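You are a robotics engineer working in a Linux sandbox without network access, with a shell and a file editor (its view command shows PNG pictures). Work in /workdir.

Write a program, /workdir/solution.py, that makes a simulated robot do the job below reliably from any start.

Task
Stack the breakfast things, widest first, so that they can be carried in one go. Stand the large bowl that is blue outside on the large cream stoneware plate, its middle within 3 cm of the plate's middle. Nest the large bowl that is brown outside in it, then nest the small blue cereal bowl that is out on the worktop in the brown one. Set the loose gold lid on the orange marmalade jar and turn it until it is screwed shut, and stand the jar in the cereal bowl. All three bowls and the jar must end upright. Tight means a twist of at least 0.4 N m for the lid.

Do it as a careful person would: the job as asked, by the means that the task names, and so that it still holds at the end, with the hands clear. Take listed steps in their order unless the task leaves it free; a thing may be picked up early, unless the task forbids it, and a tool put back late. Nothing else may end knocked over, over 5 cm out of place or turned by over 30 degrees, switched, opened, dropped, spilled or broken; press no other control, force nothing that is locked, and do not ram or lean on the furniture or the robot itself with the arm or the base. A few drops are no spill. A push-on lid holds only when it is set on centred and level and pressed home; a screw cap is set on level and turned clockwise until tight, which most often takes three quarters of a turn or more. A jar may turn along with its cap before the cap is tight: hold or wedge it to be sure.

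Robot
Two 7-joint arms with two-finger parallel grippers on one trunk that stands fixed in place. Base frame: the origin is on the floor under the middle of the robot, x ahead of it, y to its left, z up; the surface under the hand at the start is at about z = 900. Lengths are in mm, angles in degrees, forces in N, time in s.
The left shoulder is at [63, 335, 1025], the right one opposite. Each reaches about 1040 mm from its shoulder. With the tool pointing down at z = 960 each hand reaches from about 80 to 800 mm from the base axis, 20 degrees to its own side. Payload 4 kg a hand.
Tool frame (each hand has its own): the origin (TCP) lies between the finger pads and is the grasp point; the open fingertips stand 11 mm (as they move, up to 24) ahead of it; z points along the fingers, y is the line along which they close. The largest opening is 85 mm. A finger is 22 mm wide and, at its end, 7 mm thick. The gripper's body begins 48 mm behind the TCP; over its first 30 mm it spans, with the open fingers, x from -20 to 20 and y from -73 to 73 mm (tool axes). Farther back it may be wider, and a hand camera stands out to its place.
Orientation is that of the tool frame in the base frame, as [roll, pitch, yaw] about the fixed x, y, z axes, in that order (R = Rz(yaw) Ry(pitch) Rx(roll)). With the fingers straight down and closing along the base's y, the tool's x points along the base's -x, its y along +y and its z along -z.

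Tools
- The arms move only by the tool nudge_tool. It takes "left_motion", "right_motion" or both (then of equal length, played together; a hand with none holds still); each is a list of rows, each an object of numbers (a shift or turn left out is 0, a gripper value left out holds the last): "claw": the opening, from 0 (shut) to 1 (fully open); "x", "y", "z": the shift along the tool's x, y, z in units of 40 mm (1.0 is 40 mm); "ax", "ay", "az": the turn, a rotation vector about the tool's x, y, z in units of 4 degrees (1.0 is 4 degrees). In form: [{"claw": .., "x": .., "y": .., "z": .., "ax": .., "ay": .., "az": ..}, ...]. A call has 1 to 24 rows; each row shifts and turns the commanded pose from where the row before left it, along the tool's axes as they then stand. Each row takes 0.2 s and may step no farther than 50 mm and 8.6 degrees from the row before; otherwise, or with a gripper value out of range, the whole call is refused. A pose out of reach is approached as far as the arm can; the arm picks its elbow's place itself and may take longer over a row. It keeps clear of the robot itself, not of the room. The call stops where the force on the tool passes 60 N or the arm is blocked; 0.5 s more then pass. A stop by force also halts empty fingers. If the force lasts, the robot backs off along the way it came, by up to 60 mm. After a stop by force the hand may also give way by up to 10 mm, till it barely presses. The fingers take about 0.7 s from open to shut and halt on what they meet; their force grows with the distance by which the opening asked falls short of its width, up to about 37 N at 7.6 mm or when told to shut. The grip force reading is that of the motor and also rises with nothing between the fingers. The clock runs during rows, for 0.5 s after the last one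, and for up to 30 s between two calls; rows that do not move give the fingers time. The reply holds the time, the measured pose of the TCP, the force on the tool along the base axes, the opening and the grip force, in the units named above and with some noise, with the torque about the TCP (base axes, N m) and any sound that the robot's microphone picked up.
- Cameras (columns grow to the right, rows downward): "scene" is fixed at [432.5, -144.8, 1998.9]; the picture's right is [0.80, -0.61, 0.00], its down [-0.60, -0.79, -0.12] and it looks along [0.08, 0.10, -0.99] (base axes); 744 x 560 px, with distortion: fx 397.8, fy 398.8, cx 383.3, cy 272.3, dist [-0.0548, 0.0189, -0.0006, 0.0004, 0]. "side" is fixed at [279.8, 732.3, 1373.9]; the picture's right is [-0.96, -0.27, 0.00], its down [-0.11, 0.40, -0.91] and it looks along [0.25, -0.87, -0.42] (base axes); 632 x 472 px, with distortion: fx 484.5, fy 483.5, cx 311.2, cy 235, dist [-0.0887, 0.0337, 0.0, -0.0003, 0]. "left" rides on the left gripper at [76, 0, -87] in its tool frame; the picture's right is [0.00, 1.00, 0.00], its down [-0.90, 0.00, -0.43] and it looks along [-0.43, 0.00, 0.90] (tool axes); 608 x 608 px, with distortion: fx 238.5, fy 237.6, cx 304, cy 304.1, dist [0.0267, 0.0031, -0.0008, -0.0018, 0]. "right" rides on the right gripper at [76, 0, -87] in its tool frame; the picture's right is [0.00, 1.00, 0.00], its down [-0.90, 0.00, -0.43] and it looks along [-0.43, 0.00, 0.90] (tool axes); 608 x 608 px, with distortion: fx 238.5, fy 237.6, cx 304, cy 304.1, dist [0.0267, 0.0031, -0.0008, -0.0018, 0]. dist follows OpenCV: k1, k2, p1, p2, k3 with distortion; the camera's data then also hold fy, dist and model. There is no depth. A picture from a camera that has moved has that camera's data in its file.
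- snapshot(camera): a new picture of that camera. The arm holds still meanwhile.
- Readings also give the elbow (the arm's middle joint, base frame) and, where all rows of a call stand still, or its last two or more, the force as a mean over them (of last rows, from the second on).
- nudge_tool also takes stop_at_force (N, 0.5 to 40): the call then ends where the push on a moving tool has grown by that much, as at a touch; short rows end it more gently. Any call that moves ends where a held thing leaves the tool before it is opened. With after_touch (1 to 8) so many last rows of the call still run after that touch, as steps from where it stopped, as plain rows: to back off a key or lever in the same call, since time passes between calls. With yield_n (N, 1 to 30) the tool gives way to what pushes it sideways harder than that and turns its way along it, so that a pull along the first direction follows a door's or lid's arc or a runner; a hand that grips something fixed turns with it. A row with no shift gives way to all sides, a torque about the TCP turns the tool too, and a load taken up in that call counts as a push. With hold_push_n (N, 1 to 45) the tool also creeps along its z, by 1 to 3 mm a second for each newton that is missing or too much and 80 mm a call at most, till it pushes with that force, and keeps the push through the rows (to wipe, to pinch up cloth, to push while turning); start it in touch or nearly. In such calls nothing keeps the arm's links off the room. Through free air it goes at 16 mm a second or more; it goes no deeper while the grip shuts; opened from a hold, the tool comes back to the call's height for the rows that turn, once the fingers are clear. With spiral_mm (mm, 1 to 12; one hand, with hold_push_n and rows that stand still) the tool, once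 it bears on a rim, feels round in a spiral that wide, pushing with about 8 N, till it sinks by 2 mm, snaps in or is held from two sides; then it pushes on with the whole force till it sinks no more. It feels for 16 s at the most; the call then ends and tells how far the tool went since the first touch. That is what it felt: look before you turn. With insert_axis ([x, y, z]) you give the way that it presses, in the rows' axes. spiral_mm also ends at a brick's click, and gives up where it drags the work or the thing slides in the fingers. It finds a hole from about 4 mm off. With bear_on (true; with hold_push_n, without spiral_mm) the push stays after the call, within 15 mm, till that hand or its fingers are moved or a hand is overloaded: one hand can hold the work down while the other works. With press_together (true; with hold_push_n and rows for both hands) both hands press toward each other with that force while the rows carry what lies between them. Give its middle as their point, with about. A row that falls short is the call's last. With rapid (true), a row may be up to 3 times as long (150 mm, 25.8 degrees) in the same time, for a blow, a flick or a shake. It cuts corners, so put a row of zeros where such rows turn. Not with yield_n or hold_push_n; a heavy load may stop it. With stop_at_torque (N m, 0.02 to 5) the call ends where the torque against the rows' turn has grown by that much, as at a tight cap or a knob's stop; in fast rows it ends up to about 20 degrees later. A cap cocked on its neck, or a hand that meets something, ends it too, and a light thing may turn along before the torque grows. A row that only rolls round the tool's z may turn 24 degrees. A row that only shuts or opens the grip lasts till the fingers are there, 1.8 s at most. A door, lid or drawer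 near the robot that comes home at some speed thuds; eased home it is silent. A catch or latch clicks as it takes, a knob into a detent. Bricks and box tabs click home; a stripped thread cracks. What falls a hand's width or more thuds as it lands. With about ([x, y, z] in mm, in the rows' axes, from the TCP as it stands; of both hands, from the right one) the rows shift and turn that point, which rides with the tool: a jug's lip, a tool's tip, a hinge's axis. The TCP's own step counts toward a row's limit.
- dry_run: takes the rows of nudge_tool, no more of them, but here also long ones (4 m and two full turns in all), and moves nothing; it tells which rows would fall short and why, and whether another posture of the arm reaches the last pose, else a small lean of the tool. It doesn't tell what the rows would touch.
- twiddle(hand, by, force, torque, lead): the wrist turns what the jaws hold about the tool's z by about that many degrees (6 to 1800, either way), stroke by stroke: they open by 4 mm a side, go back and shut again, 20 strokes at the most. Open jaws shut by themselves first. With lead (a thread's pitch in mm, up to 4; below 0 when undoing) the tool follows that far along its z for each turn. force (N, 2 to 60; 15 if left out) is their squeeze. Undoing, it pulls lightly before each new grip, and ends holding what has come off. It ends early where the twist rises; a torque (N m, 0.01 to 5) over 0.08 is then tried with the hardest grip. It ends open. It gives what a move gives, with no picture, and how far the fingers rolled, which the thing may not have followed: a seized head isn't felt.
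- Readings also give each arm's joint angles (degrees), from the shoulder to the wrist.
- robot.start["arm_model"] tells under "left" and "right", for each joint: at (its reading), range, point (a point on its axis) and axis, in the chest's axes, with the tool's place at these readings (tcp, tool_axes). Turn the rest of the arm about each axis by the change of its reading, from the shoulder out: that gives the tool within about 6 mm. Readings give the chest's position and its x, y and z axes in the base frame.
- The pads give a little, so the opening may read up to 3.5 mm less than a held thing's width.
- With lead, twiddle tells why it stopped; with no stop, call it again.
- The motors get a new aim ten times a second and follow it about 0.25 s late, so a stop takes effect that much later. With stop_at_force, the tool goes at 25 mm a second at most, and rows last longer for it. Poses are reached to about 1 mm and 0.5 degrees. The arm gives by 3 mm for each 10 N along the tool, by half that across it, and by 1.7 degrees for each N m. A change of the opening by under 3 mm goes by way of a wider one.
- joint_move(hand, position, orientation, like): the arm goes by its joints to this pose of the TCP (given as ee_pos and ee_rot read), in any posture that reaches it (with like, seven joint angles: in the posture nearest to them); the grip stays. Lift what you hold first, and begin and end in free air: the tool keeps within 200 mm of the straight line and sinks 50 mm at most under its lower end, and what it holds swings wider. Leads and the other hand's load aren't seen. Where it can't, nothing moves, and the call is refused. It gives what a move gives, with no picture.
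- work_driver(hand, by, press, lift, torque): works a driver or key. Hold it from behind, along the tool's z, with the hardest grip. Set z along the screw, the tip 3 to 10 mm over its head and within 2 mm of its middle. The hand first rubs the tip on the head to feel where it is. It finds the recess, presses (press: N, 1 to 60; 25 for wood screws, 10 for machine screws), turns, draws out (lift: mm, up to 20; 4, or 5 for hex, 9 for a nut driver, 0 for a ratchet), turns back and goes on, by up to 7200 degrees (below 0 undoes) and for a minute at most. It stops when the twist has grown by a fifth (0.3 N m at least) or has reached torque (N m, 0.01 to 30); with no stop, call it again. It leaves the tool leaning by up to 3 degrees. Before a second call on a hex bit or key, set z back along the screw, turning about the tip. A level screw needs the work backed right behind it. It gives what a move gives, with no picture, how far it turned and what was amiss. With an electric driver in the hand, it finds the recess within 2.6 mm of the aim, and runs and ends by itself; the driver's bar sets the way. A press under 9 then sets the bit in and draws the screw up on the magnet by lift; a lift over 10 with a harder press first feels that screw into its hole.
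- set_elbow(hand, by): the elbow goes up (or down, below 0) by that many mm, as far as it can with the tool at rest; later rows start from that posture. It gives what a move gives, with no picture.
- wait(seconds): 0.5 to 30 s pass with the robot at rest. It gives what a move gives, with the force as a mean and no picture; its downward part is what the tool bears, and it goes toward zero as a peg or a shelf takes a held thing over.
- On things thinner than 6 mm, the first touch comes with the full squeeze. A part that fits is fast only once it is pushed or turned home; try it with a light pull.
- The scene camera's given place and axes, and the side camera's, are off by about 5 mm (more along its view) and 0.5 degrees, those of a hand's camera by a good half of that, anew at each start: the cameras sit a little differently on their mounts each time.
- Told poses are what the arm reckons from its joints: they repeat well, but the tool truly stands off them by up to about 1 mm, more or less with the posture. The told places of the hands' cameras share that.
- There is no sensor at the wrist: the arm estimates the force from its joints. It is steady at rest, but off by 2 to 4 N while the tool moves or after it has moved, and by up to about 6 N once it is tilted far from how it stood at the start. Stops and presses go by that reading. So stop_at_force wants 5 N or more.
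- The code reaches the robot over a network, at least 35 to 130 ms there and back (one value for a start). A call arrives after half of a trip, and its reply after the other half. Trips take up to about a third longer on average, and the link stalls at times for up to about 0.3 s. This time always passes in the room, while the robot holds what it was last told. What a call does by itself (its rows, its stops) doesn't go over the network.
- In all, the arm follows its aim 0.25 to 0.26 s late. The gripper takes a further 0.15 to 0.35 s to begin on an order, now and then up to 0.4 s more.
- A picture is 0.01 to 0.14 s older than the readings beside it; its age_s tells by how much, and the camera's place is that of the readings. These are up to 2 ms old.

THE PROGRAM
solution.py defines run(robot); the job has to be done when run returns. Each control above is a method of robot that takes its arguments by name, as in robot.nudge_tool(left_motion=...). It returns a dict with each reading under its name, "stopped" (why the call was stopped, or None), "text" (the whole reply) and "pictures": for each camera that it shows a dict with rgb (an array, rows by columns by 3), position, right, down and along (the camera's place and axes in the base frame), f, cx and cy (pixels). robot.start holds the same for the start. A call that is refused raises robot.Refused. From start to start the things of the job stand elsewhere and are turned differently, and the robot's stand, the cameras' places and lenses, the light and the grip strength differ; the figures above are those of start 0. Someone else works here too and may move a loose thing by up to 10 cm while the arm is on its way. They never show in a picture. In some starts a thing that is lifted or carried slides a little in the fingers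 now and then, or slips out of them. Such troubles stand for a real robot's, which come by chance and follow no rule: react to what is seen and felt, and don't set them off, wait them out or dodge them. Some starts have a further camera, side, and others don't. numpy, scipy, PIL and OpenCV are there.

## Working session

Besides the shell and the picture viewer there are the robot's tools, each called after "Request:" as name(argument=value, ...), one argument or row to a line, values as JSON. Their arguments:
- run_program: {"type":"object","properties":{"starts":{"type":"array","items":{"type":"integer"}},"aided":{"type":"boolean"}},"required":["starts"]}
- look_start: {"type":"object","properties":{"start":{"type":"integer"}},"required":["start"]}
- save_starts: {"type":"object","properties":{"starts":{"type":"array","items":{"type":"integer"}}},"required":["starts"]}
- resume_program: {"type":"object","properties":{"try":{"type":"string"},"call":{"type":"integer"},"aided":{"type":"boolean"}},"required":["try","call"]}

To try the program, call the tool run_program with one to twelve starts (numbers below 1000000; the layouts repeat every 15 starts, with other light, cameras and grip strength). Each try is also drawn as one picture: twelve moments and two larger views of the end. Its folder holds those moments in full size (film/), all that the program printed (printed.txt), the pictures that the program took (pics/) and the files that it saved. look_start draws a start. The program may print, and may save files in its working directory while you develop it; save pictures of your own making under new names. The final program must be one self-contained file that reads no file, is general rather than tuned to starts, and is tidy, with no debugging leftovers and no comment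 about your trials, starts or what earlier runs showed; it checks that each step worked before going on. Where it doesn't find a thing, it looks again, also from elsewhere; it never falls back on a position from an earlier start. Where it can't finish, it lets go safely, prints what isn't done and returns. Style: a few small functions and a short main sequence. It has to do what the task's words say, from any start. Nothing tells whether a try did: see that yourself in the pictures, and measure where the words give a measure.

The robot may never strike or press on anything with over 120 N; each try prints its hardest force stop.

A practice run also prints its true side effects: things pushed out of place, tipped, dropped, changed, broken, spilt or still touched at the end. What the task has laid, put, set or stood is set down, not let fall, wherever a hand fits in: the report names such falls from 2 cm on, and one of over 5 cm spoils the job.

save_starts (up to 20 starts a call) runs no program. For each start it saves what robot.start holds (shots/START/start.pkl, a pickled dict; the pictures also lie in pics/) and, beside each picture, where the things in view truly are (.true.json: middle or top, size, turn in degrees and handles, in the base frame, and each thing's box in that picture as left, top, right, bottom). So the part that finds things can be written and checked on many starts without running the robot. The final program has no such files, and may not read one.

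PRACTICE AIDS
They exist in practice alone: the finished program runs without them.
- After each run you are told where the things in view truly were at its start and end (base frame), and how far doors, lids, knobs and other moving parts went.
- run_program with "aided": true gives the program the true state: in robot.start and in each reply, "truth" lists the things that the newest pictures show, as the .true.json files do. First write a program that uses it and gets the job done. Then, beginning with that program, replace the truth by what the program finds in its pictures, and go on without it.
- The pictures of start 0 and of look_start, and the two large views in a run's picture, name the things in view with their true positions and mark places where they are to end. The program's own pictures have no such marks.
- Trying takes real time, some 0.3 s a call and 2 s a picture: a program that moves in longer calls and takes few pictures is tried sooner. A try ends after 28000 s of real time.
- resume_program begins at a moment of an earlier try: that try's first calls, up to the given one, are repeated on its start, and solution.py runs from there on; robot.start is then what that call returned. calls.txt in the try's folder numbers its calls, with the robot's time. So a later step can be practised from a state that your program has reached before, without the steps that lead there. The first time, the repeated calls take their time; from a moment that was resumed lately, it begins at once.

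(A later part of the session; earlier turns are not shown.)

```bash
cd /workdir && head -c 29000 dev/p2_task.py
```

```text
# ---------------------------------------------------------------- hands

class Hand:
    """One arm with its gripper and camera."""

    OPEN = 85
    WRIST = 309.5  # from the TCP back to the wrist
    NEAR, FAR = 285, 720  # how near to the shoulder the wrist may come, and how far it reaches
    OVERHEAD = WORKTOP + 210  # an empty hand clears everything at this height

    def __init__(self, robot, side):
        self.robot, self.side = robot, side
        self.sign = 1 if side == 'left' else -1
        self.shoulder = np.array([63, 335 * self.sign, 1025])
        joints = robot.start[side + '_joint angles']
        self.pose = leaning(np.zeros(3), -self.sign * (joints[0] - joints[2] + joints[6]))
        self.mount = None
        self.taken_from = self.hold = None
        self.read(robot.start)

    def read(self, reply):
        rotation = Rotation.from_euler('xyz', reply[self.side + '_ee_rot'], degrees=True)
        self.pose = pose_of(reply[self.side + '_ee_pos'], rotation, self.pose[5])
        self.opening = reply[self.side + '_opening']
        self.twist = reply[self.side + '_torque'][2]
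        return reply

    def view(self, reply=None):
        reply = reply or self.robot.snapshot(camera=self.side)
        view = View(reply['pictures'][self.side])
        if self.mount is None and self.opening > 80:
            self.mount = mount_error(view, self.pose, self.opening)
        if self.mount is not None:
            view.eye += frame(self.pose).apply(self.mount)
        view.hide_gripper(self.pose, self.opening)
        return view

    def play(self, rows, **options):
        """Run rows; gives why they were stopped, or None."""
        try:
            reply = self.robot.nudge_tool(**{self.side + '_motion': rows}, **options)
        except self.robot.Refused as refusal:
            raise Trouble(f'a move was refused ({refusal})') from None
        return self.read(reply)['stopped']

    def rows_to(self, goal, shares):
        poses = [self.pose + (goal - self.pose) * share for share in shares]
        steps = [np.r_[frame(a).inv().apply(b[:3] - a[:3]) / 40,
                       (frame(a).inv() * frame(b)).as_rotvec(degrees=True) / 4]
                 for a, b in zip(poses, poses[1:])]
        return [dict(zip(('x', 'y', 'z', 'ax', 'ay', 'az'), step.tolist())) for step in steps]

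    def move(self, goal, speed=240, opening=None):
        """Go straight to a pose through free air, starting and ending softly."""
        change = goal - self.pose
        count = np.pi / 2 * max(np.linalg.norm(change[:3]) / (0.2 * speed),
                                np.linalg.norm(change[3:]) / (0.034 * speed), 1)
        legs = int(np.ceil(count / 24))
        shares = (1 - np.cos(np.linspace(0, np.pi, int(np.ceil(count / legs)) + 1))) / 2
        for leg in range(legs - 1, -1, -1):
            rows = self.rows_to(goal - change * leg / legs, shares)
            if opening is not None:
                rows[0]['claw'] = opening / self.OPEN
            stopped = self.play(rows)
            if stopped or np.abs(goal - change * leg / legs - self.pose).max() > 8:
                raise Trouble(f'the {self.side} hand did not get there ({stopped or "fell short"})')

    def feel(self, goal, force):
        """Creep toward a pose until something is touched; gives the distance that is left."""
        count = np.clip(np.linalg.norm((goal - self.pose)[:3]) // 4.5, 1, 23)
        self.play(self.rows_to(goal, np.linspace(0, 1, int(count) + 2)), stop_at_force=force)
        return np.linalg.norm((goal - self.pose)[:3])

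    def reach_round(self, goal, name):
        """Creep to a pose with the open fingers on both sides of a thing."""
        if all(self.feel(goal, 8) > 3.5 for _ in range(2)):
            raise Trouble(f'the fingers met something at the {name}')

    def grip(self, opening):
        self.play([{'claw': min(opening / self.OPEN, 1)}])

    def arm(self, pose):
        """From the shoulder to the wrist."""
        return drawn_back(pose, self.WRIST)[:3] - self.shoulder

    def raised(self, pose, height):
        """The pose lifted to at least this height, and drawn in as far as the reach demands."""
        pose = shifted(pose, max(height - pose[2], 0) * UP)
        arm = self.arm(pose)
        excess = np.hypot(*arm[:2]) - np.sqrt(max(self.FAR ** 2 - arm[2] ** 2, 0))
        return shifted(pose, -max(excess, 0) * unit(arm * LEVEL))

    def over(self, place, heading, height=OVERHEAD):
        """The upright pose with the camera straight above a place."""
        return self.raised(leaning(np.r_[place[:2], height] - 76 * way(heading), heading), height)

    def travel(self, goal, opening=None):
        """Go to a pose over the top of everything on the worktop."""
        if apart(self.pose, goal) > 20 or np.abs(goal - self.pose)[3:].max() > 10:
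            if self.pose[2] < self.OVERHEAD - 5:
                self.move(self.raised(self.pose, self.OVERHEAD))
            self.move(self.raised(goal, self.OVERHEAD), opening=opening)
        if opening is not None or np.abs(goal - self.pose).max() > 3:
            self.move(goal, 100, opening)

    def stand_by(self, ahead=360, aside=370):
        point = [ahead, aside * self.sign, WORKTOP + 320]
        self.travel(leaning(point, 65 * self.sign, 13, 155 * self.sign))


# ---------------------------------------------------------------- the things on the worktop

class Scene:
    """The robot, and where the things of the job were last seen."""

    def __init__(self, robot):
        self.robot = robot
        self.hands = [Hand(robot, 'left'), Hand(robot, 'right')]
        self.places, self.homes, self.lid_turn = {}, {}, 0
        views = [hand.view(robot.start) for hand in self.hands]
        views.append(View(robot.start['pictures']['scene']))
        self.lost = {name for name in SHAPES if name != 'closed jar' and not self.spot(views, name)}

    def spot(self, views, name):
        """Search the whole worktop for a thing; the small lid is the easiest to mistake."""
        place, score = search(views, name, np.r_[600, 0, WORKTOP + SHAPES[name].height], (380, 640))
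        found = score > (0.65 if SHAPES[name].cue == 'gold' else 0.38)
        if found:
            self.places[name] = place
        return found

    def stand_back(self, post=()):
        """Take both hands out of the way, the outer one first."""
        for hand in sorted(self.hands, key=lambda hand: -hand.pose[1] * hand.sign):
            with suppress(Trouble):
                hand.stand_by(*post)

    def overview(self, post):
        """Pictures of the worktop without the known bowls."""
        self.stand_back(post)
        views = [hand.view() for hand in self.hands]
        views.append(View(self.robot.snapshot(camera='scene')['pictures']['scene']))
        for view in views:
            for name in self.places.keys() - self.lost:
                if SHAPES[name].wall:
                    view.hide_thing(name, self.places[name])
        return views

    def look_down_on(self, name):
        """Measure a thing from above its last place; False if it is not there."""
        place, top, seat = self.places[name], WORKTOP + SHAPES[name].height, SEATS.get(name)
        if seat and apart(place, self.places[seat.base]) < SHAPES[seat.base].radius:
            top = self.places[seat.base][2] + seat.rise
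        self.places[name] = np.r_[place[:2], top, 0, 0]
        hand = self.hand_for(place)
        lookout = place[:3] - 1.3 * SHAPES[name].radius * way(-25 * hand.sign)
        hand.travel(hand.over(lookout, 65 * hand.sign, max(top + 110, hand.OVERHEAD)), hand.OPEN)
        return self.recheck(hand.view(), name, 130) and -10 < self.places[name][2] - top < 30

    def find_lost(self):
        """Look for each lost thing where it was last, then all over from several places."""
        for name in filter(self.lost.__contains__, SHAPES):
            if not (name in self.places and self.look_down_on(name)
                    or any(self.spot(self.overview(post), name) and self.look_down_on(name)
                           for post in ((360, 370), (480, 220), (300, 480)))):
                raise Trouble(f'the {name} is nowhere to be seen')
            self.lost.discard(name)

    def hand_for(self, point):
        """The hand on that side; the other one makes room."""
        hand, other = sorted(self.hands, key=lambda hand: apart(hand.shoulder, point))
        if other.pose[1] * other.sign < 350:
            other.stand_by()
        return hand

    def recheck(self, view, name, spread, settled=False):
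        """Measure a thing near its last place in a close picture; False if it is not there."""
        last = self.places[name]
        for other, place in self.places.items():
            alike = other != name and SHAPES[other].cue == SHAPES[name].cue
            if alike and (name == 'plate' or apart(place, last) > 100):
                view.hide_thing(other, place)
        guess, score = search([view], name, last, (spread, spread), 2.0)
        guesses, doubt = [last, guess], [10, 10, 2 if SHAPES[name].depth > 0 else 0.2, 0.05, 0.05]
        if SHAPES[name].wall and not settled:
            guesses += [np.r_[at[:3], 14 * way(bearing)[:2]]
                        for at in guesses for bearing in range(0, 360, 60)]
            doubt[2:] = 5, 5, 5
        place = measure(view, name, guesses, doubt)
        if place is None and name == 'jar' and score > 0.4 and apart(guess, last) > 8:
            place = guess
        if place is not None:
            self.places[name] = place
        return place is not None

    def inspect(self, hand, name, spread=130):
        """Measure a thing from where the empty hand is, or else from higher up."""
        if not self.recheck(hand.view(), name, spread):
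            hand.move(hand.raised(hand.pose, hand.pose[2] + 110))
            if not self.recheck(hand.view(), name, 130):
                self.lost.add(name)
                raise Trouble(f'the {name} is not where it was')

    def gap(self, point, ignore):
        """How far a point is from the nearest known thing."""
        return min((apart(point, place) - SHAPES[name].radius
                    for name, place in self.places.items() if name not in ignore), default=np.inf)

    def hurdle(self, name, end):
        """The highest known top that a thing passes over on its straight way to the end."""
        line = np.linspace(self.places[name][:2], end[:2], 40)
        tops = [place[2] for other, place in self.places.items() if other != name
                and np.hypot(*(line - place[:2]).T).min() - SHAPES[other].radius
                < SHAPES[name].radius + 20]
        return max(tops, default=WORKTOP)


# ---------------------------------------------------------------- picking up

def grasp_pose(hand, name, place, bearing):
    """Bowls are pinched by the rim on the given side; jar and lid are taken across the middle."""
    grip = GRIPS[name]
    heading = bearing - hand.sign * (180 if 'jar' in name else 90)
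    point = place[:3] + tilt(place).apply(grip.out * way(bearing) + grip.above * UP)
    for lean in range(grip.lean, grip.lean + 30, 2):
        pose = leaning(point, heading, lean, bearing) + np.r_[0, 0, 0, place[3:], 0]
        if np.linalg.norm(hand.arm(drawn_back(pose, grip.hover))) < hand.FAR:
            break
    return pose


def free_bearing(scene, hand, name, attempt):
    """The side to take a thing from: toward the robot, in reach and clear of its neighbours."""
    place, reach = scene.places[name], SHAPES[name].radius + 35
    liked = 160 + (0, 20, -20)[attempt % 3]
    sides = (90, -90) if 'jar' in name else (0, 180) if name == 'lid' else (0,)
    ignore = ['plate'] + [other for other, at in scene.places.items() if apart(at, place) < 30]

    def cost(bearing):
        fingers = place[:3] + reach * way(hand.sign * bearing + np.array(sides))
        gap = min(scene.gap(finger, ignore) for finger in fingers)
        arm = np.linalg.norm(hand.arm(grasp_pose(hand, name, place, hand.sign * bearing)))
        return abs(bearing - liked) + 3 * max(35 - gap, hand.NEAR - arm, arm - hand.FAR, 0)

    return hand.sign * min(range(140 if SHAPES[name].wall else 105, 235, 5), key=cost)


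def approach(scene, hand, name, attempt):
    """Hover by a thing and measure it, following it if it is moved; gives the pose to grasp it."""
    grip = GRIPS[name]
    for _ in range(6):
        aim, bearing = scene.places[name], free_bearing(scene, hand, name, attempt)
        hand.travel(drawn_back(grasp_pose(hand, name, aim, bearing), grip.hover), grip.opening)
        scene.inspect(hand, name)
        if np.abs(aim - scene.places[name]).max() < 8:
            return grasp_pose(hand, name, scene.places[name], bearing)
    raise Trouble(f'no steady sight of the {name}')


def check_hold(hand, name):
    """Make sure that the fingers are at rest, with the thing between them."""
    for _ in range(4):
        if hand.hold is None or abs(hand.opening - hand.hold) < 1:
            break
        hand.hold = hand.opening
        hand.play([{}] * 2)
    least, most = GRIPS[name].width
    if not least < hand.opening < most:
        hand.hold = None
        raise Trouble(f'the {name} is not in the fingers')


def pick_up(scene, hand, name, pose, goal):
    """Take a thing and raise it by stages, watching the hold, till it clears all on its way."""
    start = scene.places[name]
    scene.homes.setdefault(name, start)
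    height = scene.hurdle(name, goal) + SHAPES[name].height + headroom(name)
    hand.move(drawn_back(pose, fingertips(hand.opening) + 8 - 1.1 * GRIPS[name].above), 100)
    hand.reach_round(pose, name)
    hand.grip(0)
    hand.taken_from, hand.hold = start, hand.opening
    check_hold(hand, name)
    while scene.places[name][2] < height - 8:
        top = scene.places[name][2]
        rise = min(max(20, top - start[2]), height - top)
        carry(scene, hand, name, shifted(hand.pose, rise * UP), 100)
        look_at_load(scene, hand, name)
        place = scene.places[name]
        slide = tilt(place).inv().apply(hand.pose[:3] - place[:3])[2] - GRIPS[name].above
        if slide > 14 or slant(place - start) > 20:
            raise Trouble(f'the {name} has slid in the fingers')


# ---------------------------------------------------------------- carrying and setting down

def headroom(name):
    """How high a thing is carried over others; a bowl needs room to sag."""
    return 50 if SHAPES[name].wall else 30


def ridden(place, before, after):
    """Where a held thing is once the hand has gone from one pose to another."""
    return moved(place, before[:3], frame(after) * frame(before).inv(), (after - before)[:3])


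def carry(scene, hand, name, pose, speed=150):
    before = hand.pose
    try:
        hand.move(hand.raised(pose, 0), speed)
    finally:
        scene.places[name] = ridden(scene.places[name], before, hand.pose)
        check_hold(hand, name)


def bring(scene, hand, name, goal, top, speed=150, spin=0):
    """Carry a held thing over the goal, tilted like it and with its top at the given height."""
    place = scene.places[name]
    turn = tilt(goal) * Rotation.from_euler('z', spin, degrees=True) * tilt(place).inv()
    point = np.r_[goal[:2], top] + turn.apply(hand.pose[:3] - place[:3])
    carry(scene, hand, name, pose_of(point, turn * frame(hand.pose), hand.pose[5]), speed)


def look_at_load(scene, hand, name):
    """Measure how a thing has slid or sagged in the fingers; gives the picture of all else."""
    view, shape, last, tool = hand.view(), SHAPES[name], scene.places[name], frame(hand.pose)
    pivot, guesses, doubt = last[:3], [[0, 0, 12, 0, 0, 0]], [5, 2, 5, 0.05, 0.05, 0.05]
    if shape.wall:
        pivot = last[:3] + shape.edge * tilt(last).apply(
            unit(tilt(last).inv().apply(hand.pose[:3] - last[:3]) * LEVEL))
        middle, rim = tool.inv().apply([last[:3], pivot] - hand.pose[:3])
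        inward = np.sign(middle[1])
        aside = inward * (hand.opening / 2 - 1 + 0.15 * max(-13 - rim[2], 0)) - rim[1]
        guesses = [[0, aside, slide, inward * sag, 0, 0]
                   for sag in range(-6, 37, 6) for slide in (0, 15)]
        doubt = [2, 1.5, 4, 4, 2, 4]

    def slid(values):
        shift, turn = tool.apply(values.reshape(2, 3))
        return moved(last, pivot, Rotation.from_rotvec(turn, degrees=True), shift)

    place = measure(view, name, [np.zeros(6)] + guesses, doubt, slid)
    if place is None and shape.wall:
        raise Trouble(f'the {name} does not sit well in the fingers')
    scene.places[name] = last if place is None else place
    view.hide_thing(name, scene.places[name])
    return view


def set_down(scene, hand, name, goal):
    """Lower a held thing onto the goal by touch and let go; a lid that catches is rubbed home."""
    for above in (scene.places[name][2] - goal[2], 32):
        if np.abs(shifted(goal, above * UP) - scene.places[name]).max() > 4:
            bring(scene, hand, name, goal, goal[2] + above, 120)
    if not SHAPES[name].wall:
        look_at_load(scene, hand, name)
    bring(scene, hand, name, goal, goal[2] + 22, 60)
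    before, beyond = hand.pose, shifted(hand.pose, -34 * UP)
    if hand.feel(beyond, 6) > 15 and hand.feel(beyond, 8) > 14.5 and name == 'lid':
        circle = 2.5 / 40 * way(np.arange(0, 721, 40))
        steps = np.diff(circle, axis=0, prepend=0, append=0).tolist()
        hand.play([{'x': x, 'y': y} for x, y, _ in steps], hold_push_n=5)
    scene.places[name] = ridden(scene.places[name], before, hand.pose)
    let_go(hand, name)


def let_go(hand, name):
    hand.grip(hand.opening + 11 if SHAPES[name].wall else hand.OPEN)
    hand.hold = None
    hand.move(hand.raised(drawn_back(hand.pose, GRIPS[name].hover + 10), 0), 80)


def put_back(scene, hand, name):
    """After trouble: set a held thing down where it came from, or failing that where it is."""
    home = hand.taken_from
    with suppress(Trouble):
        if apart(scene.places[name], home) > 30:
            top = scene.hurdle(name, home) + SHAPES[name].height + headroom(name)
            bring(scene, hand, name, scene.places[name], top, 100)
        bring(scene, hand, name, home, max(scene.places[name][2], home[2] + 10))
    if hand.hold is not None:
        floor = shifted(hand.pose, (home[2] - scene.places[name][2] - 3) * UP)
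        hand.feel(floor, 8)
        hand.feel(floor, 10)


# ---------------------------------------------------------------- stacking

def release_place(scene, hand, name):
    """Where to let a thing go so that its foot ends on the axis of its base."""
    seat, height = SEATS[name], SHAPES[name].height
    base = scene.places[seat.base]
    foot = base[:3] + tilt(base).apply((seat.rise - height) * UP)
    away = unit((scene.places[name][:3] - hand.pose[:3]) * LEVEL)
    return np.r_[foot + height * UP + seat.back * away, seat.tip * np.cross(UP, away)[:2]]


def set_on_base(scene, hand, name):
    """Look past the held thing at its base, set it down there and see how it stands."""
    seat = SEATS[name]
    base, mark = scene.places[seat.base], scene.places[seat.mark]
    if not scene.recheck(look_at_load(scene, hand, name), seat.mark, 12, settled=True):
        scene.lost |= {seat.base, seat.mark}
        raise Trouble(f'the {seat.base} is not where it was')
    scene.places[seat.base] = base + scene.places[seat.mark] - mark
    set_down(scene, hand, name, release_place(scene, hand, name))
    scene.inspect(hand, name, 30)


def move_onto_base(scene, hand, name, pose):
    base = scene.places[SEATS[name].base]
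    pick_up(scene, hand, name, pose, base)
    spin = 50 * hand.sign - hand.pose[5] if SHAPES[name].wall else 0
    bring(scene, hand, name, base * [1, 1, 1, 0, 0], scene.places[name][2], spin=spin)
    set_on_base(scene, hand, name)


def is_seated(scene, name, limits):
    """Whether a thing is within these limits off the middle, off its height and off upright."""
    seat, place = SEATS[name], scene.places[name]
    base = scene.places[seat.base]
    misfit = apart(place, base), abs(place[2] - base[2] - seat.rise), slant(place)
    return bool(np.all(np.less(misfit, limits)))


def roll_level(scene, name, attempt):
    """Pinch a nested bowl's rim: lift its low side if that stands clear, else lower its high side."""
    place, base = scene.places[name], scene.places[SEATS[name].base]
    low = tilt(place).apply(SHAPES[name].edge * unit(tilt(place).apply(UP) * LEVEL))
    rim = place[:3] + 0.98 * (low if place[2] + low[2] > base[2] + 10 else -low)
    hand = scene.hand_for(rim)
    heading = 65 * hand.sign + (bearing_of(low) - 65 * hand.sign) % 180 - 90
    pinch = leaning(rim + (fingertips(0) - 8) * UP, heading)
    hand.travel(shifted(pinch, 20 * UP), 24)
    hand.reach_round(pinch, name)
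    hand.grip(0)
    to_middle = ((base - place)[:3] + 1.5 * unit(low)) * LEVEL
    hand.feel(np.r_[moved(pinch, place[:3], tilt(place).inv(), to_middle), heading], 8)
    hand.grip(24)
    hand.move(shifted(hand.pose, 30 * UP), 80)
    approach(scene, hand, name, attempt)


def stack_bowl(scene, name, attempt):
    """Stand a bowl upright in the middle of its base."""
    seat, hand = SEATS[name], scene.hand_for(scene.places[name])
    pose = approach(scene, hand, name, attempt)
    well = seat.play + 2 * attempt, 12, 5 + attempt
    nearly = (35, 25, 45) if seat.tip else well
    if not is_seated(scene, name, nearly):
        move_onto_base(scene, hand, name, pose)
    if seat.base == 'plate':
        scene.inspect(hand, seat.base, 40)
    for limit in (3, 3.5, 4, 4.5):
        if seat.tip and is_seated(scene, name, nearly) and slant(scene.places[name]) > limit:
            roll_level(scene, name, attempt)
    if not is_seated(scene, name, well):
        raise Trouble(f'the {name} stands askew')


# ---------------------------------------------------------------- the jar

def work_spot(scene):
    """A place for the jar where a large bowl stood, with room round it for both hands."""
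    middle = min(scene.homes['blue bowl'], scene.homes['brown bowl'],
                 key=lambda place: apart(place, scene.places['lid']))
    liked = middle[:3] + [45, 10 * np.sign(middle[1]), 0]
    spots = [middle[:3] + out * way(bearing) for out in (0, 25, 50) for bearing in range(0, 360, 20)]
    spot = min(spots, key=lambda s: apart(s, liked) + 3 * max(100 - scene.gap(s, ['jar']), 0))
    return np.r_[spot[:2], WORKTOP + SHAPES['jar'].height, 0, 0]


def bring_forward(scene, name, attempt):
    """Move the jar to where both hands can get at it."""
    spot = work_spot(scene)
    hand = scene.hand_for(spot)
    pick_up(scene, hand, name, approach(scene, hand, name, attempt), spot)
    set_down(scene, hand, name, spot)
    scene.places[name] = spot
    scene.inspect(hand, name, 30)


def set_lid_on(scene, name, attempt):
    """Put the lid on the jar's neck; from then on the two are one thing."""
    jar = scene.places['jar']
    hand = scene.hand_for(jar)
    pick_up(scene, hand, name, approach(scene, hand, name, attempt), jar)
    carry(scene, hand, name, hand.over(jar, 25 * hand.sign + 45, jar[2] + 70))
    set_on_base(scene, hand, name)
    if not is_seated(scene, name, (SEATS[name].play, 3.5, 4)):
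        raise Trouble('the lid sits askew on the jar')
    scene.places['closed jar'] = scene.places.pop('lid') * [1, 1, 1, 0, 0]
    del scene.places['jar']


def watch(scene, hand, name):
    """Look at the jar from the outer side, leaving the other arm free to come and go."""
    side = 110 * hand.sign
    point = np.r_[scene.places[name][:2], hand.OVERHEAD] + 165 * way(side)
    hand.travel(leaning(point, -70 * hand.sign, 20, side), hand.OPEN)


def steady_jar(scene, holder, watcher, name):
    """Take the jar round its body from the side, while the other hand watches."""
    heading = 25 * watcher.sign

    def hold():
        point = np.r_[scene.places[name][:2], WORKTOP + 48] - 4 * way(heading)
        return leaning(point, heading, 76, heading + 180)

    watch(scene, watcher, name)
    scene.inspect(watcher, name)
    holder.travel(leaning([300, 50 * holder.sign, WORKTOP + 300], heading), holder.OPEN)
    holder.move(shifted(drawn_back(hold(), 70), 160 * UP))
    holder.move(drawn_back(hold(), 70), 100)
    scene.inspect(watcher, name)
    holder.move(drawn_back(hold(), 55), 100)
    holder.reach_round(hold(), name)
    holder.grip(0)
    check_hold(holder, name)


def release_jar(holder):
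    if holder.pose[2] < holder.OVERHEAD:
        holder.grip(holder.OPEN)
        holder.move(drawn_back(holder.pose, 75), 100)
        holder.move(holder.raised(holder.pose, holder.OVERHEAD + 30))
    holder.stand_by()


def mean_twist(hand, turn):
    """The twist on the hand while it turns on by a few small steps."""
    twists = []
    for _ in range(4):
        hand.play([{'az': turn / 4}, {}, {}])
        twists.append(hand.twist)
    return np.mean(twists)


def turn_lid(scene, hand, name):
    """Screw the lid down in quarter turns until it holds against a firm twist."""
    start = 25 * hand.sign + 45
    hand.move(leaning(scene.places[name][:3] + 100 * UP, start))
    hand.move(leaning(scene.places[name][:3] + 40 * UP, start), 100)
    scene.inspect(hand, name, 20)
    hand.reach_round(leaning(scene.places[name][:3] + 5 * UP, start), name)
    for _ in range(9):
        hand.grip(0)
        check_hold(hand, 'lid')
        twist = 0
        if hand.play([{'az': 1, 'z': 0.033 / 40}] * 20, stop_at_torque=0.45):
            hand.play([{'az': 0.25}] * 8)
            twist = mean_twist(hand, 1.5)
        hand.grip(hand.opening + 12)
        scene.lid_turn += start - hand.pose[5]
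        if twist and twist - mean_twist(hand, 0) > 0.5:
            if scene.lid_turn > 180:
                return
            hand.grip(0)
            hand.play([{'az': -1.5}] * 10)
            scene.lid_turn -= 60
            raise Trouble('the lid jammed before it was down')
        hand.play([{'az': (hand.pose[5] - start) / 20}] * 5)
    raise Trouble('the lid does not get tight')


def screw_shut(scene, name, attempt):
    hand = scene.hand_for(scene.places[name])
    holder, = (other for other in scene.hands if other is not hand)
    try:
        steady_jar(scene, holder, hand, name)
        turn_lid(scene, hand, name)
    finally:
        hand.grip(hand.OPEN)
        watch(scene, hand, name)
        release_jar(holder)


def stand_jar(scene, name, attempt):
    """Stand the jar in its bowl. It can swing in the fingers, so if it leans, stand it anew."""
    hand = scene.hand_for(scene.places[name])
    for _ in range(3):
        move_onto_base(scene, hand, name, approach(scene, hand, name, attempt))
        watch(scene, hand, name)
        place = measure(hand.view(), name, [scene.places[name]], [10, 10, 3, 10, 10])
        if place is not None:
            scene.places[name] = place
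            if is_seated(scene, name, (SEATS[name].play, 10, 4.5 + attempt)):
                return
    raise Trouble('the jar stands askew')


# ---------------------------------------------------------------- the job

STEPS = (
    (stack_bowl, 'blue bowl', 'stand the blue bowl on the plate'),
    (stack_bowl, 'brown bowl', 'nest the brown bowl in the blue one'),
    (stack_bowl, 'cereal bowl', 'nest the cereal bowl in the brown one'),
    (bring_forward, 'jar', 'bring the jar within reach of both hands'),
    (set_lid_on, 'lid', 'set the lid on the jar'),
    (screw_shut, 'closed jar', 'screw the lid tight'),
    (stand_jar, 'closed jar', 'stand the jar in the cereal bowl'),
)


def persist(scene, step, name):
    """Run a step on a thing; after trouble, free the hands, find the thing anew and try again."""
    for attempt in range(7):
        try:
            scene.find_lost()
            step(scene, name, attempt)
            return True
        except Trouble as trouble:
            print('Trouble:', trouble)
        for hand in scene.hands:
            with suppress(Trouble):
                if hand.hold is not None:
                    put_back(scene, hand, name)
                if hand.hold is not None or hand.pose[2] < hand.OVERHEAD - 5:
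                    let_go(hand, name)
        if attempt:
            scene.stand_back()
        scene.lost.add(name)
    return False


def run(robot):
    scene, todo = Scene(robot), list(STEPS)
    while todo and persist(scene, *todo[0][:2]):
        todo.pop(0)
    scene.stand_back()
    print('Not done: ' + '; '.join(words for _, _, words in todo) if todo else 'All done.')
```

```bash
cd /workdir && tail -c +29001 dev/p2_task.py; cat dev/build.sh; cat dev/p3_debug.py
```

```text
#!/bin/bash
cd /workdir
if [ "$1" = final ]; then cat dev/p1_vision.py dev/p2_task.py > solution.py; else cat dev/p1_vision.py dev/p2_task.py dev/p3_debug.py $1 > solution.py; fi
python3 -c "import ast;ast.parse(open('solution.py').read())"; date


# DEBUG
import pickle
np.set_printoptions(precision=1, suppress=True, linewidth=200)
TRUE = {}
_print, _dbg = print, open('dbg.txt', 'w')
def dbg(*a): _print(*a, file=_dbg, flush=True)
def print(*a): _print(*a); dbg('!!', *a)
def _name(o):
    if 'centre' not in o: return None
    n = o['name']
    if n == 'serving bowl': return 'blue bowl' if max(o['size']) > 215 else 'brown bowl'
    return {'large stoneware plate': 'plate', 'orange marmalade jar': 'jar'}.get(n, n)
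class Spy:
    def __init__(s, robot):
        s.r = robot; s.start = robot.start; s.Refused = robot.Refused; s.n = 0; s.log = []; s.note(robot.start)
    def note(s, r):
        s.last = r
        t = r.get('truth') or []
        if r.get('pictures'):
            for o in t:
                if _name(o) in SHAPES: TRUE[_name(o)] = o
            s.log.append(dict({k: v for k, v in r.items() if k not in ('pictures', 'text')}, call=s.n, cams=list(r['pictures']), eyes=[np.array(p['position']) for p in r['pictures'].values()]))
            pickle.dump(s.log, open('log.pkl', 'wb'))
    def __getattr__(s, f):
        def call(**kw):
            r = getattr(s.r, f)(**kw); s.n += 1; s.note(r)
            if f == 'snapshot': dbg(f'#{s.n} snap', kw['camera']); return r
            h = kw.get('hand') or ('left' if 'left_motion' in kw else 'right')
            extra = [l for l in r['text'].split('\n') if not l.startswith(('left_', 'right_', 'chest', 'time_s', 'truth', 'stopped')) and 'joints allow' not in l]
            import sys
            fr = sys._getframe(1); names = []
            while fr and len(names) < 4: names.append(fr.f_code.co_name); fr = fr.f_back
            st = r['stopped'] or ''
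            if 'changed by as much' in st: st = 'TOUCH'
            dbg(f'#{s.n}', r['time_s'], h[0], '<'.join(names[1:3]), np.array(r[h + '_ee_pos']), 'F', np.array(r[h + '_contact_force']), 'Tz', r[h + '_torque'][2], 'o', r[h + '_opening'], r[h + '_finger_force'], 'j', np.round(r[h + '_joint angles']).astype(int).tolist(), st[:300], ' '.join(extra)[:300])
            return r
        return call
_measure, _search, _run = measure, search, run
def _true(name):
    o = TRUE.get('lid' if name == 'closed jar' else name)
    if not o: return ''
    return f"TRUE {np.array(o['centre']).astype(int)} top {o['centre'][2] + (7 if name == 'closed jar' else SHAPES[name].height / 2)} tilt {o['tilt']} yaw {o['yaw']}"
_fit, FITS = fit_outline, []
def fit_outline(*a):
    r = _fit(*a); FITS.append(r); return r
def measure(view, name, guesses, doubt, placed=np.asarray):
    FITS.clear()
    p = _measure(view, name, guesses, doubt, placed)
    b = max(FITS, key=lambda f: f[1] * (f[2] - .6))
    g = np.array(guesses[0]) if placed is np.asarray else placed(np.zeros(6))
    dbg('    ' + 'HM'[placed is np.asarray], name, g, '->', p, f'seen {b[1]:.2f} match {b[2]:.2f} n{len(FITS)}', _true(name)); return p
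def search(views, name, *a, **k):
    p, sc = _search(views, name, *a, **k)
    dbg('    S', name, len(views), p[:3], round(float(sc), 2)); return p, sc
def run(robot):
    _run(Spy(robot))
```

Request:
run_program(
  starts=[20,21,22,23,24,25,26,27],
  aided=true,
)

```text
start 20: the program ran to its end; ended at 342 s after 217 calls; force stops 0; side effects: none; picture: runs/021_start20/film.png
truly, at the start (base frame, mm): serving bowl middle [359.0, 234.0, 950.0], turned 92.0 degrees; large stoneware plate middle [390.0, -50.0, 912.0], turned -90.0 degrees; serving bowl middle [339.0, -441.0, 950.0], turned -97.0 degrees; serving bowl top [359.0, 234.0, 908.0], turned 92.0 degrees; cereal bowl middle [730.0, 181.0, 934.0], turned 12.0 degrees; serving bowl brown top [339.0, -441.0, 908.0], turned -97.0 degrees; orange marmalade jar middle [580.0, 40.0, 951.0], turned -90.0 degrees; dirty bowl top [730.0, 181.0, 908.0], turned 12.0 degrees; lid middle [580.0, 180.0, 907.0], turned -90.0 degrees; mug middle [350.0, 432.0, 947.0], turned -90.0 degrees; notepad middle [547.0, -420.0, 904.0], turned -90.0 degrees
truly, at the end (base frame, mm): serving bowl middle [386.0, -42.0, 958.0], turned 31.0 degrees; large stoneware plate middle [390.0, -50.0, 912.0], turned -90.0 degrees; serving bowl middle [385.0, -43.0, 980.0], turned -69.0 degrees; cereal bowl middle [388.0, -39.0, 972.0], turned -8.0 degrees; orange marmalade jar middle [389.0, -39.0, 997.0], turned -91.0 degrees; dirty bowl top [387.0, -40.0, 946.0], turned -8.0 degrees; mug middle [350.0, 432.0, 947.0], turned -90.0 degrees; notepad middle [547.0, -420.0, 904.0], turned -90.0 degrees; lid middle [390.0, -38.0, 1045.0], turned 4.0 degrees; sink plug middle [530.0, 495.0, 914.0],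 turned -90.0 degrees; mug middle [575.0, -590.0, 947.0], turned -120.0 degrees; sponge middle [652.0, 413.0, 916.0]; block of cheese middle [672.0, -449.0, 924.0], turned -70.0 degrees; saucer middle [672.0, -447.0, 910.0], turned -90.0 degrees
truly, parts that move: washing-up liquid flip lid turns from 0 (shut) to 150 (open) degrees: -0 at the start, -0 to -0 on the way, -0 at the end; spray bottle trigger turns from 0 (shut) to 20 (open) degrees: -0 at the start, -0 to -0 on the way, -0 at the end; wall cupboard light button slides from 0 (shut) to 2 (open) mm: -0 at the start, -0 to -0 on the way, -0 at the end
All done.

start 21: the program ran to its end; ended at 376 s after 234 calls; force stops 0; side effects: none; picture: runs/021_start21/film.png
truly, at the start (base frame, mm): serving bowl middle [420.0, 220.0, 950.0], turned -90.0 degrees; large stoneware plate middle [440.0, -50.0, 912.0], turned -90.0 degrees; serving bowl middle [387.0, -353.0, 950.0], turned 156.0 degrees; serving bowl top [420.0, 220.0, 908.0], turned -90.0 degrees; cereal bowl middle [801.0, 180.0, 934.0], turned -12.0 degrees; serving bowl brown top [387.0, -353.0, 908.0], turned 156.0 degrees; orange marmalade jar middle [630.0, 40.0, 951.0], turned -90.0 degrees; dirty bowl top [801.0, 180.0, 908.0], turned -12.0 degrees; mug middle [400.0, 432.0, 947.0], turned -90.0 degrees; lid middle [630.0, 180.0, 907.0], turned -90.0 degrees
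truly, at the end (base frame, mm): serving bowl middle [441.0, -47.0, 958.0], turned -140.0 degrees; large stoneware plate middle [440.0, -50.0, 912.0], turned -90.0 degrees; serving bowl middle [440.0, -48.0, 980.0], turned 160.0 degrees; serving bowl top [441.0, -47.0, 916.0], turned -140.0 degrees; cereal bowl middle [436.0, -46.0, 972.0], turned -30.0 degrees; serving bowl brown top [440.0, -50.0, 938.0], turned 160.0 degrees; orange marmalade jar middle [438.0, -45.0, 998.0], turned -95.0 degrees; dirty bowl top [436.0, -47.0, 946.0], turned -30.0 degrees; mug middle [400.0, 432.0, 947.0], turned -90.0 degrees; lid middle [438.0, -43.0, 1046.0], turned 3.0 degrees; notepad middle [597.0, -420.0, 904.0], turned -90.0 degrees; sink plug middle [580.0, 495.0, 914.0], turned -90.0 degrees; mug middle [625.0, -590.0, 947.0], turned -120.0 degrees
truly, parts that move: washing-up liquid flip lid turns from 0 (shut) to 150 (open) degrees: -0 at the start, -0 to -0 on the way, -0 at the end; spray bottle trigger turns from 0 (shut) to 20 (open) degrees: -0 at the start, -0 to -0 on the way, -0 at the end
Trouble: the jar has slid in the fingers
All done.

start 22: the program ran to its end; ended at 350 s after 219 calls; force stops 0; side effects: none; picture: runs/021_start22/film.png
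truly, at the start (base frame, mm): serving bowl middle [420.0, 220.0, 950.0], turned -90.0 degrees; large stoneware plate middle [440.0, -50.0, 912.0], turned -90.0 degrees; serving bowl middle [375.0, -347.0, 950.0], turned -174.0 degrees; serving bowl top [420.0, 220.0, 908.0], turned -90.0 degrees; cereal bowl middle [788.0, 169.0, 934.0], turned 80.0 degrees; serving bowl brown top [375.0, -347.0, 908.0], turned -174.0 degrees; orange marmalade jar middle [630.0, 40.0, 951.0], turned -90.0 degrees; dirty bowl top [788.0, 169.0, 908.0], turned 80.0 degrees; lid middle [630.0, 180.0, 907.0], turned -90.0 degrees; mug middle [400.0, 432.0, 947.0], turned -90.0 degrees
truly, at the end (base frame, mm): serving bowl middle [437.0, -43.0, 958.0], turned -140.0 degrees; large stoneware plate middle [440.0, -50.0, 912.0], turned -90.0 degrees; serving bowl middle [437.0, -43.0, 987.0], turned -170.0 degrees; serving bowl top [437.0, -43.0, 916.0], turned -140.0 degrees; cereal bowl middle [431.0, -36.0, 979.0], turned 23.0 degrees; serving bowl brown top [437.0, -43.0, 945.0], turned -170.0 degrees; orange marmalade jar middle [431.0, -35.0, 1005.0], turned -92.0 degrees; dirty bowl top [431.0, -37.0, 953.0], turned 23.0 degrees; mug middle [400.0, 432.0, 947.0], turned -90.0 degrees; lid middle [431.0, -35.0, 1053.0], turned 2.0 degrees; notepad middle [597.0, -420.0, 904.0], turned -90.0 degrees; sink plug middle [580.0, 495.0, 914.0], turned -90.0 degrees; mug middle [625.0, -590.0, 947.0], turned -120.0 degrees
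truly, parts that move: washing-up liquid flip lid turns from 0 (shut) to 150 (open) degrees: -0 at the start, -0 to -0 on the way, -0 at the end; spray bottle trigger turns from 0 (shut) to 20 (open) degrees: -0 at the start, -0 to -0 on the way, -0 at the end
All done.

start 23: the program ran to its end; ended at 372 s after 216 calls; force stops 0; side effects: none; picture: runs/021_start23/film.png
truly, at the start (base frame, mm): serving bowl middle [377.0, 232.0, 950.0], turned -88.0 degrees; large stoneware plate middle [440.0, -50.0, 912.0], turned -90.0 degrees; serving bowl middle [405.0, -319.0, 950.0], turned 7.0 degrees; serving bowl top [377.0, 232.0, 908.0], turned -88.0 degrees; cereal bowl middle [790.0, 158.0, 934.0], turned 21.0 degrees; serving bowl brown top [405.0, -319.0, 908.0], turned 7.0 degrees; orange marmalade jar middle [630.0, 40.0, 951.0], turned -90.0 degrees; dirty bowl top [790.0, 158.0, 908.0], turned 21.0 degrees; mug middle [400.0, 432.0, 947.0], turned -90.0 degrees; lid middle [630.0, 180.0, 907.0], turned -90.0 degrees
truly, at the end (base frame, mm): serving bowl middle [439.0, -45.0, 958.0], turned -89.0 degrees; large stoneware plate middle [440.0, -50.0, 912.0], turned -90.0 degrees; serving bowl middle [438.0, -46.0, 980.0], turned 11.0 degrees; serving bowl top [439.0, -45.0, 916.0], turned -89.0 degrees; cereal bowl middle [434.0, -42.0, 972.0], turned 1.0 degrees; serving bowl brown top [438.0, -47.0, 938.0], turned 11.0 degrees; orange marmalade jar middle [435.0, -41.0, 998.0], turned -95.0 degrees; dirty bowl top [434.0, -43.0, 946.0], turned 1.0 degrees; mug middle [400.0, 432.0, 947.0], turned -90.0 degrees; lid middle [436.0, -40.0, 1046.0], turned -2.0 degrees; notepad middle [597.0, -420.0, 904.0], turned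 -90.0 degrees; sink plug middle [580.0, 495.0, 914.0], turned -90.0 degrees; mug middle [625.0, -590.0, 947.0], turned -120.0 degrees
truly, parts that move: washing-up liquid flip lid turns from 0 (shut) to 150 (open) degrees: -0 at the start, -0 to -0 on the way, -0 at the end; spray bottle trigger turns from 0 (shut) to 20 (open) degrees: -0 at the start, -0 to -0 on the way, -0 at the end
All done.

start 24: the program ran to its end; ended at 342 s after 219 calls; force stops 0; side effects: none; picture: runs/021_start24/film.png
truly, at the start (base frame, mm): serving bowl middle [398.0, 225.0, 950.0], turned -96.0 degrees; large stoneware plate middle [390.0, -50.0, 912.0], turned -90.0 degrees; serving bowl middle [354.0, -373.0, 950.0], turned -86.0 degrees; serving bowl top [398.0, 225.0, 908.0], turned -96.0 degrees; cereal bowl middle [748.0, 157.0, 934.0], turned 170.0 degrees; serving bowl brown top [354.0, -373.0, 908.0], turned -86.0 degrees; orange marmalade jar middle [591.0, 274.0, 951.0], turned 2.0 degrees; dirty bowl top [748.0, 157.0, 908.0], turned 170.0 degrees; mug middle [350.0, 432.0, 947.0], turned -90.0 degrees; lid middle [580.0, 180.0, 907.0], turned -90.0 degrees; wall cupboard light button middle [711.0, 10.0, 1406.0], slid to -0.0 (shut 0.0, open 2.0)
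truly, at the end (base frame, mm): serving bowl middle [393.0, -50.0, 958.0], turned -150.0 degrees; large stoneware plate middle [390.0, -50.0, 912.0], turned -90.0 degrees; serving bowl middle [392.0, -50.0, 987.0], turned -82.0 degrees; cereal bowl middle [390.0, -46.0, 979.0], turned 150.0 degrees; serving bowl brown top [392.0, -50.0, 945.0], turned -82.0 degrees; orange marmalade jar middle [390.0, -46.0, 1004.0], turned 2.0 degrees; dirty bowl top [390.0, -46.0, 953.0], turned 150.0 degrees; mug middle [350.0, 432.0, 947.0], turned -90.0 degrees; lid middle [391.0, -46.0, 1052.0], turned 2.0 degrees; notepad middle [547.0, -420.0, 904.0], turned -90.0 degrees; sink plug middle [530.0, 495.0, 914.0], turned -90.0 degrees; mug middle [575.0, -590.0, 947.0], turned -120.0 degrees; sponge middle [652.0, 413.0, 916.0]; block of cheese middle [673.0, -449.0, 924.0], turned -70.0 degrees; saucer middle [672.0, -447.0, 910.0], turned -90.0 degrees
truly, parts that move: wall cupboard light button slides from 0 (shut) to 2 (open) mm: -0 at the start, -0 to -0 on the way, -0 at the end; washing-up liquid flip lid turns from 0 (shut) to 150 (open) degrees: -0 at the start, -0 to -0 on the way, -0 at the end; spray bottle trigger turns from 0 (shut) to 20 (open) degrees: -0 at the start, -0 to -0 on the way, -0 at the end; top drawer slides from 0 (shut) to 575 (open) mm: 0 at the start, 0 to 0 on the way, 0 at the end
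All done.

start 25: the program ran to its end; ended at 342 s after 214 calls; force stops 0; side effects: none; picture: runs/021_start25/film.png
truly, at the start (base frame, mm): serving bowl middle [370.0, 220.0, 950.0], turned -90.0 degrees; large stoneware plate middle [390.0, -50.0, 912.0], turned -90.0 degrees; serving bowl middle [367.0, -397.0, 950.0], turned -97.0 degrees; serving bowl top [370.0, 220.0, 908.0], turned -90.0 degrees; cereal bowl middle [745.0, 163.0, 934.0], turned -122.0 degrees; serving bowl brown top [367.0, -397.0, 908.0], turned -97.0 degrees; orange marmalade jar middle [580.0, 40.0, 951.0], turned -90.0 degrees; dirty bowl top [745.0, 163.0, 908.0], turned -122.0 degrees; lid middle [580.0, 180.0, 907.0], turned -90.0 degrees; mug middle [350.0, 432.0, 947.0], turned -90.0 degrees; notepad middle [547.0, -420.0, 904.0], turned -90.0 degrees
truly, at the end (base frame, mm): serving bowl middle [388.0, -48.0, 958.0], turned -148.0 degrees; large stoneware plate middle [390.0, -50.0, 912.0], turned -90.0 degrees; serving bowl middle [387.0, -48.0, 985.0], turned -82.0 degrees; serving bowl top [388.0, -48.0, 916.0], turned -148.0 degrees; cereal bowl middle [385.0, -46.0, 977.0], turned 175.0 degrees; serving bowl brown top [387.0, -48.0, 943.0], turned -82.0 degrees; orange marmalade jar middle [385.0, -47.0, 1003.0], turned -91.0 degrees; dirty bowl top [384.0, -46.0, 951.0], turned 175.0 degrees; mug middle [350.0, 432.0, 947.0], turned -90.0 degrees; lid middle [385.0, -47.0, 1051.0], turned 2.0 degrees; notepad middle [547.0, -420.0, 904.0], turned -90.0 degrees; sink plug middle [530.0, 495.0, 914.0], turned -90.0 degrees; mug middle [575.0, -590.0, 947.0], turned -120.0 degrees; sponge middle [652.0, 413.0, 916.0]; block of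 cheese middle [672.0, -449.0, 924.0], turned -70.0 degrees; saucer middle [672.0, -447.0, 910.0], turned -90.0 degrees
truly, parts that move: washing-up liquid flip lid turns from 0 (shut) to 150 (open) degrees: -0 at the start, -0 to -0 on the way, -0 at the end; spray bottle trigger turns from 0 (shut) to 20 (open) degrees: -0 at the start, -0 to -0 on the way, -0 at the end
All done.

start 26: the program ran to its end; ended at 470 s after 288 calls; force stops 0; side effects: none; picture: runs/021_start26/film.png
truly, at the start (base frame, mm): serving bowl middle [415.0, 149.0, 950.0], turned -83.0 degrees; large stoneware plate middle [433.0, -158.0, 912.0], turned -177.0 degrees; serving bowl middle [399.0, -437.0, 950.0], turned 98.0 degrees; serving bowl top [415.0, 149.0, 908.0], turned -83.0 degrees; cereal bowl middle [821.0, 94.0, 934.0], turned -177.0 degrees; serving bowl brown top [399.0, -437.0, 908.0], turned 98.0 degrees; orange marmalade jar middle [630.0, -10.0, 951.0], turned -90.0 degrees; dirty bowl top [821.0, 94.0, 908.0], turned -177.0 degrees; lid middle [630.0, 130.0, 907.0], turned -90.0 degrees; mug middle [400.0, 382.0, 947.0], turned -90.0 degrees
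truly, at the end (base frame, mm): serving bowl middle [430.0, -151.0, 958.0], turned -120.0 degrees; large stoneware plate middle [433.0, -158.0, 912.0], turned -177.0 degrees; serving bowl middle [429.0, -152.0, 980.0], turned 120.0 degrees; serving bowl top [430.0, -151.0, 916.0], turned -120.0 degrees; cereal bowl middle [426.0, -149.0, 972.0], turned 165.0 degrees; serving bowl brown top [428.0, -152.0, 938.0], turned 120.0 degrees; orange marmalade jar middle [427.0, -149.0, 997.0], turned -88.0 degrees; dirty bowl top [426.0, -149.0, 946.0], turned 165.0 degrees; mug middle [400.0, 382.0, 947.0], turned -90.0 degrees; lid middle [428.0, -148.0, 1045.0], turned -16.0 degrees; sink plug middle [580.0, 445.0, 914.0], turned -90.0 degrees; notepad middle [597.0, -470.0, 904.0], turned -90.0 degrees
truly, parts that move: spray bottle trigger turns from 0 (shut) to 20 (open) degrees: -0 at the start, -0 to -0 on the way, -0 at the end; washing-up liquid flip lid turns from 0 (shut) to 150 (open) degrees: -0 at the start, -0 to -0 on the way, -0 at the end; wall cupboard light button slides from 0 (shut) to 2 (open) mm: -0 at the start, -0 to -0 on the way, -0 at the end
Trouble: the left hand did not get there (fell short)
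Trouble: the left hand did not get there (fell short)
Trouble: the left hand did not get there (fell short)
Trouble: the left hand did not get there (fell short)
Trouble: the closed jar has slid in the fingers
All done.

start 27: the program ran to its end; ended at 366 s after 219 calls; force stops 0; side effects: none; picture: runs/021_start27/film.png
truly, at the start (base frame, mm): serving bowl middle [370.0, 220.0, 950.0], turned -90.0 degrees; large stoneware plate middle [390.0, -50.0, 912.0], turned -90.0 degrees; serving bowl middle [334.0, -385.0, 950.0], turned -2.0 degrees; serving bowl top [370.0, 220.0, 908.0], turned -90.0 degrees; cereal bowl middle [709.0, 168.0, 934.0], turned 175.0 degrees; serving bowl brown top [334.0, -385.0, 908.0], turned -2.0 degrees; orange marmalade jar middle [580.0, 40.0, 951.0], turned -90.0 degrees; dirty bowl top [709.0, 168.0, 908.0], turned 175.0 degrees; lid middle [580.0, 180.0, 907.0], turned -90.0 degrees; mug middle [350.0, 432.0, 947.0], turned -90.0 degrees
truly, at the end (base frame, mm): serving bowl middle [392.0, -44.0, 958.0], turned -153.0 degrees; large stoneware plate middle [390.0, -50.0, 912.0], turned -90.0 degrees; serving bowl middle [391.0, -44.0, 980.0], turned 7.0 degrees; serving bowl top [392.0, -44.0, 916.0], turned -153.0 degrees; cereal bowl middle [389.0, -42.0, 972.0], turned 170.0 degrees; serving bowl brown top [391.0, -44.0, 938.0], turned 7.0 degrees; orange marmalade jar middle [390.0, -41.0, 997.0], turned -94.0 degrees; dirty bowl top [389.0, -42.0, 946.0], turned 170.0 degrees; mug middle [350.0, 432.0, 947.0], turned -90.0 degrees; notepad middle [547.0, -420.0, 904.0], turned -90.0 degrees; lid middle [390.0, -40.0, 1045.0], turned 4.0 degrees; sink plug middle [530.0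, 495.0, 914.0], turned -90.0 degrees; mug middle [575.0, -590.0, 947.0], turned -120.0 degrees; sponge middle [652.0, 413.0, 916.0]; block of cheese middle [672.0, -449.0, 924.0], turned -70.0 degrees; saucer middle [672.0, -447.0, 910.0], turned -90.0 degrees
truly, parts that move: washing-up liquid flip lid turns from 0 (shut) to 150 (open) degrees: -0 at the start, -0 to -0 on the way, -0 at the end; spray bottle trigger turns from 0 (shut) to 20 (open) degrees: -0 at the start, -0 to -0 on the way, -0 at the end
All done.
```

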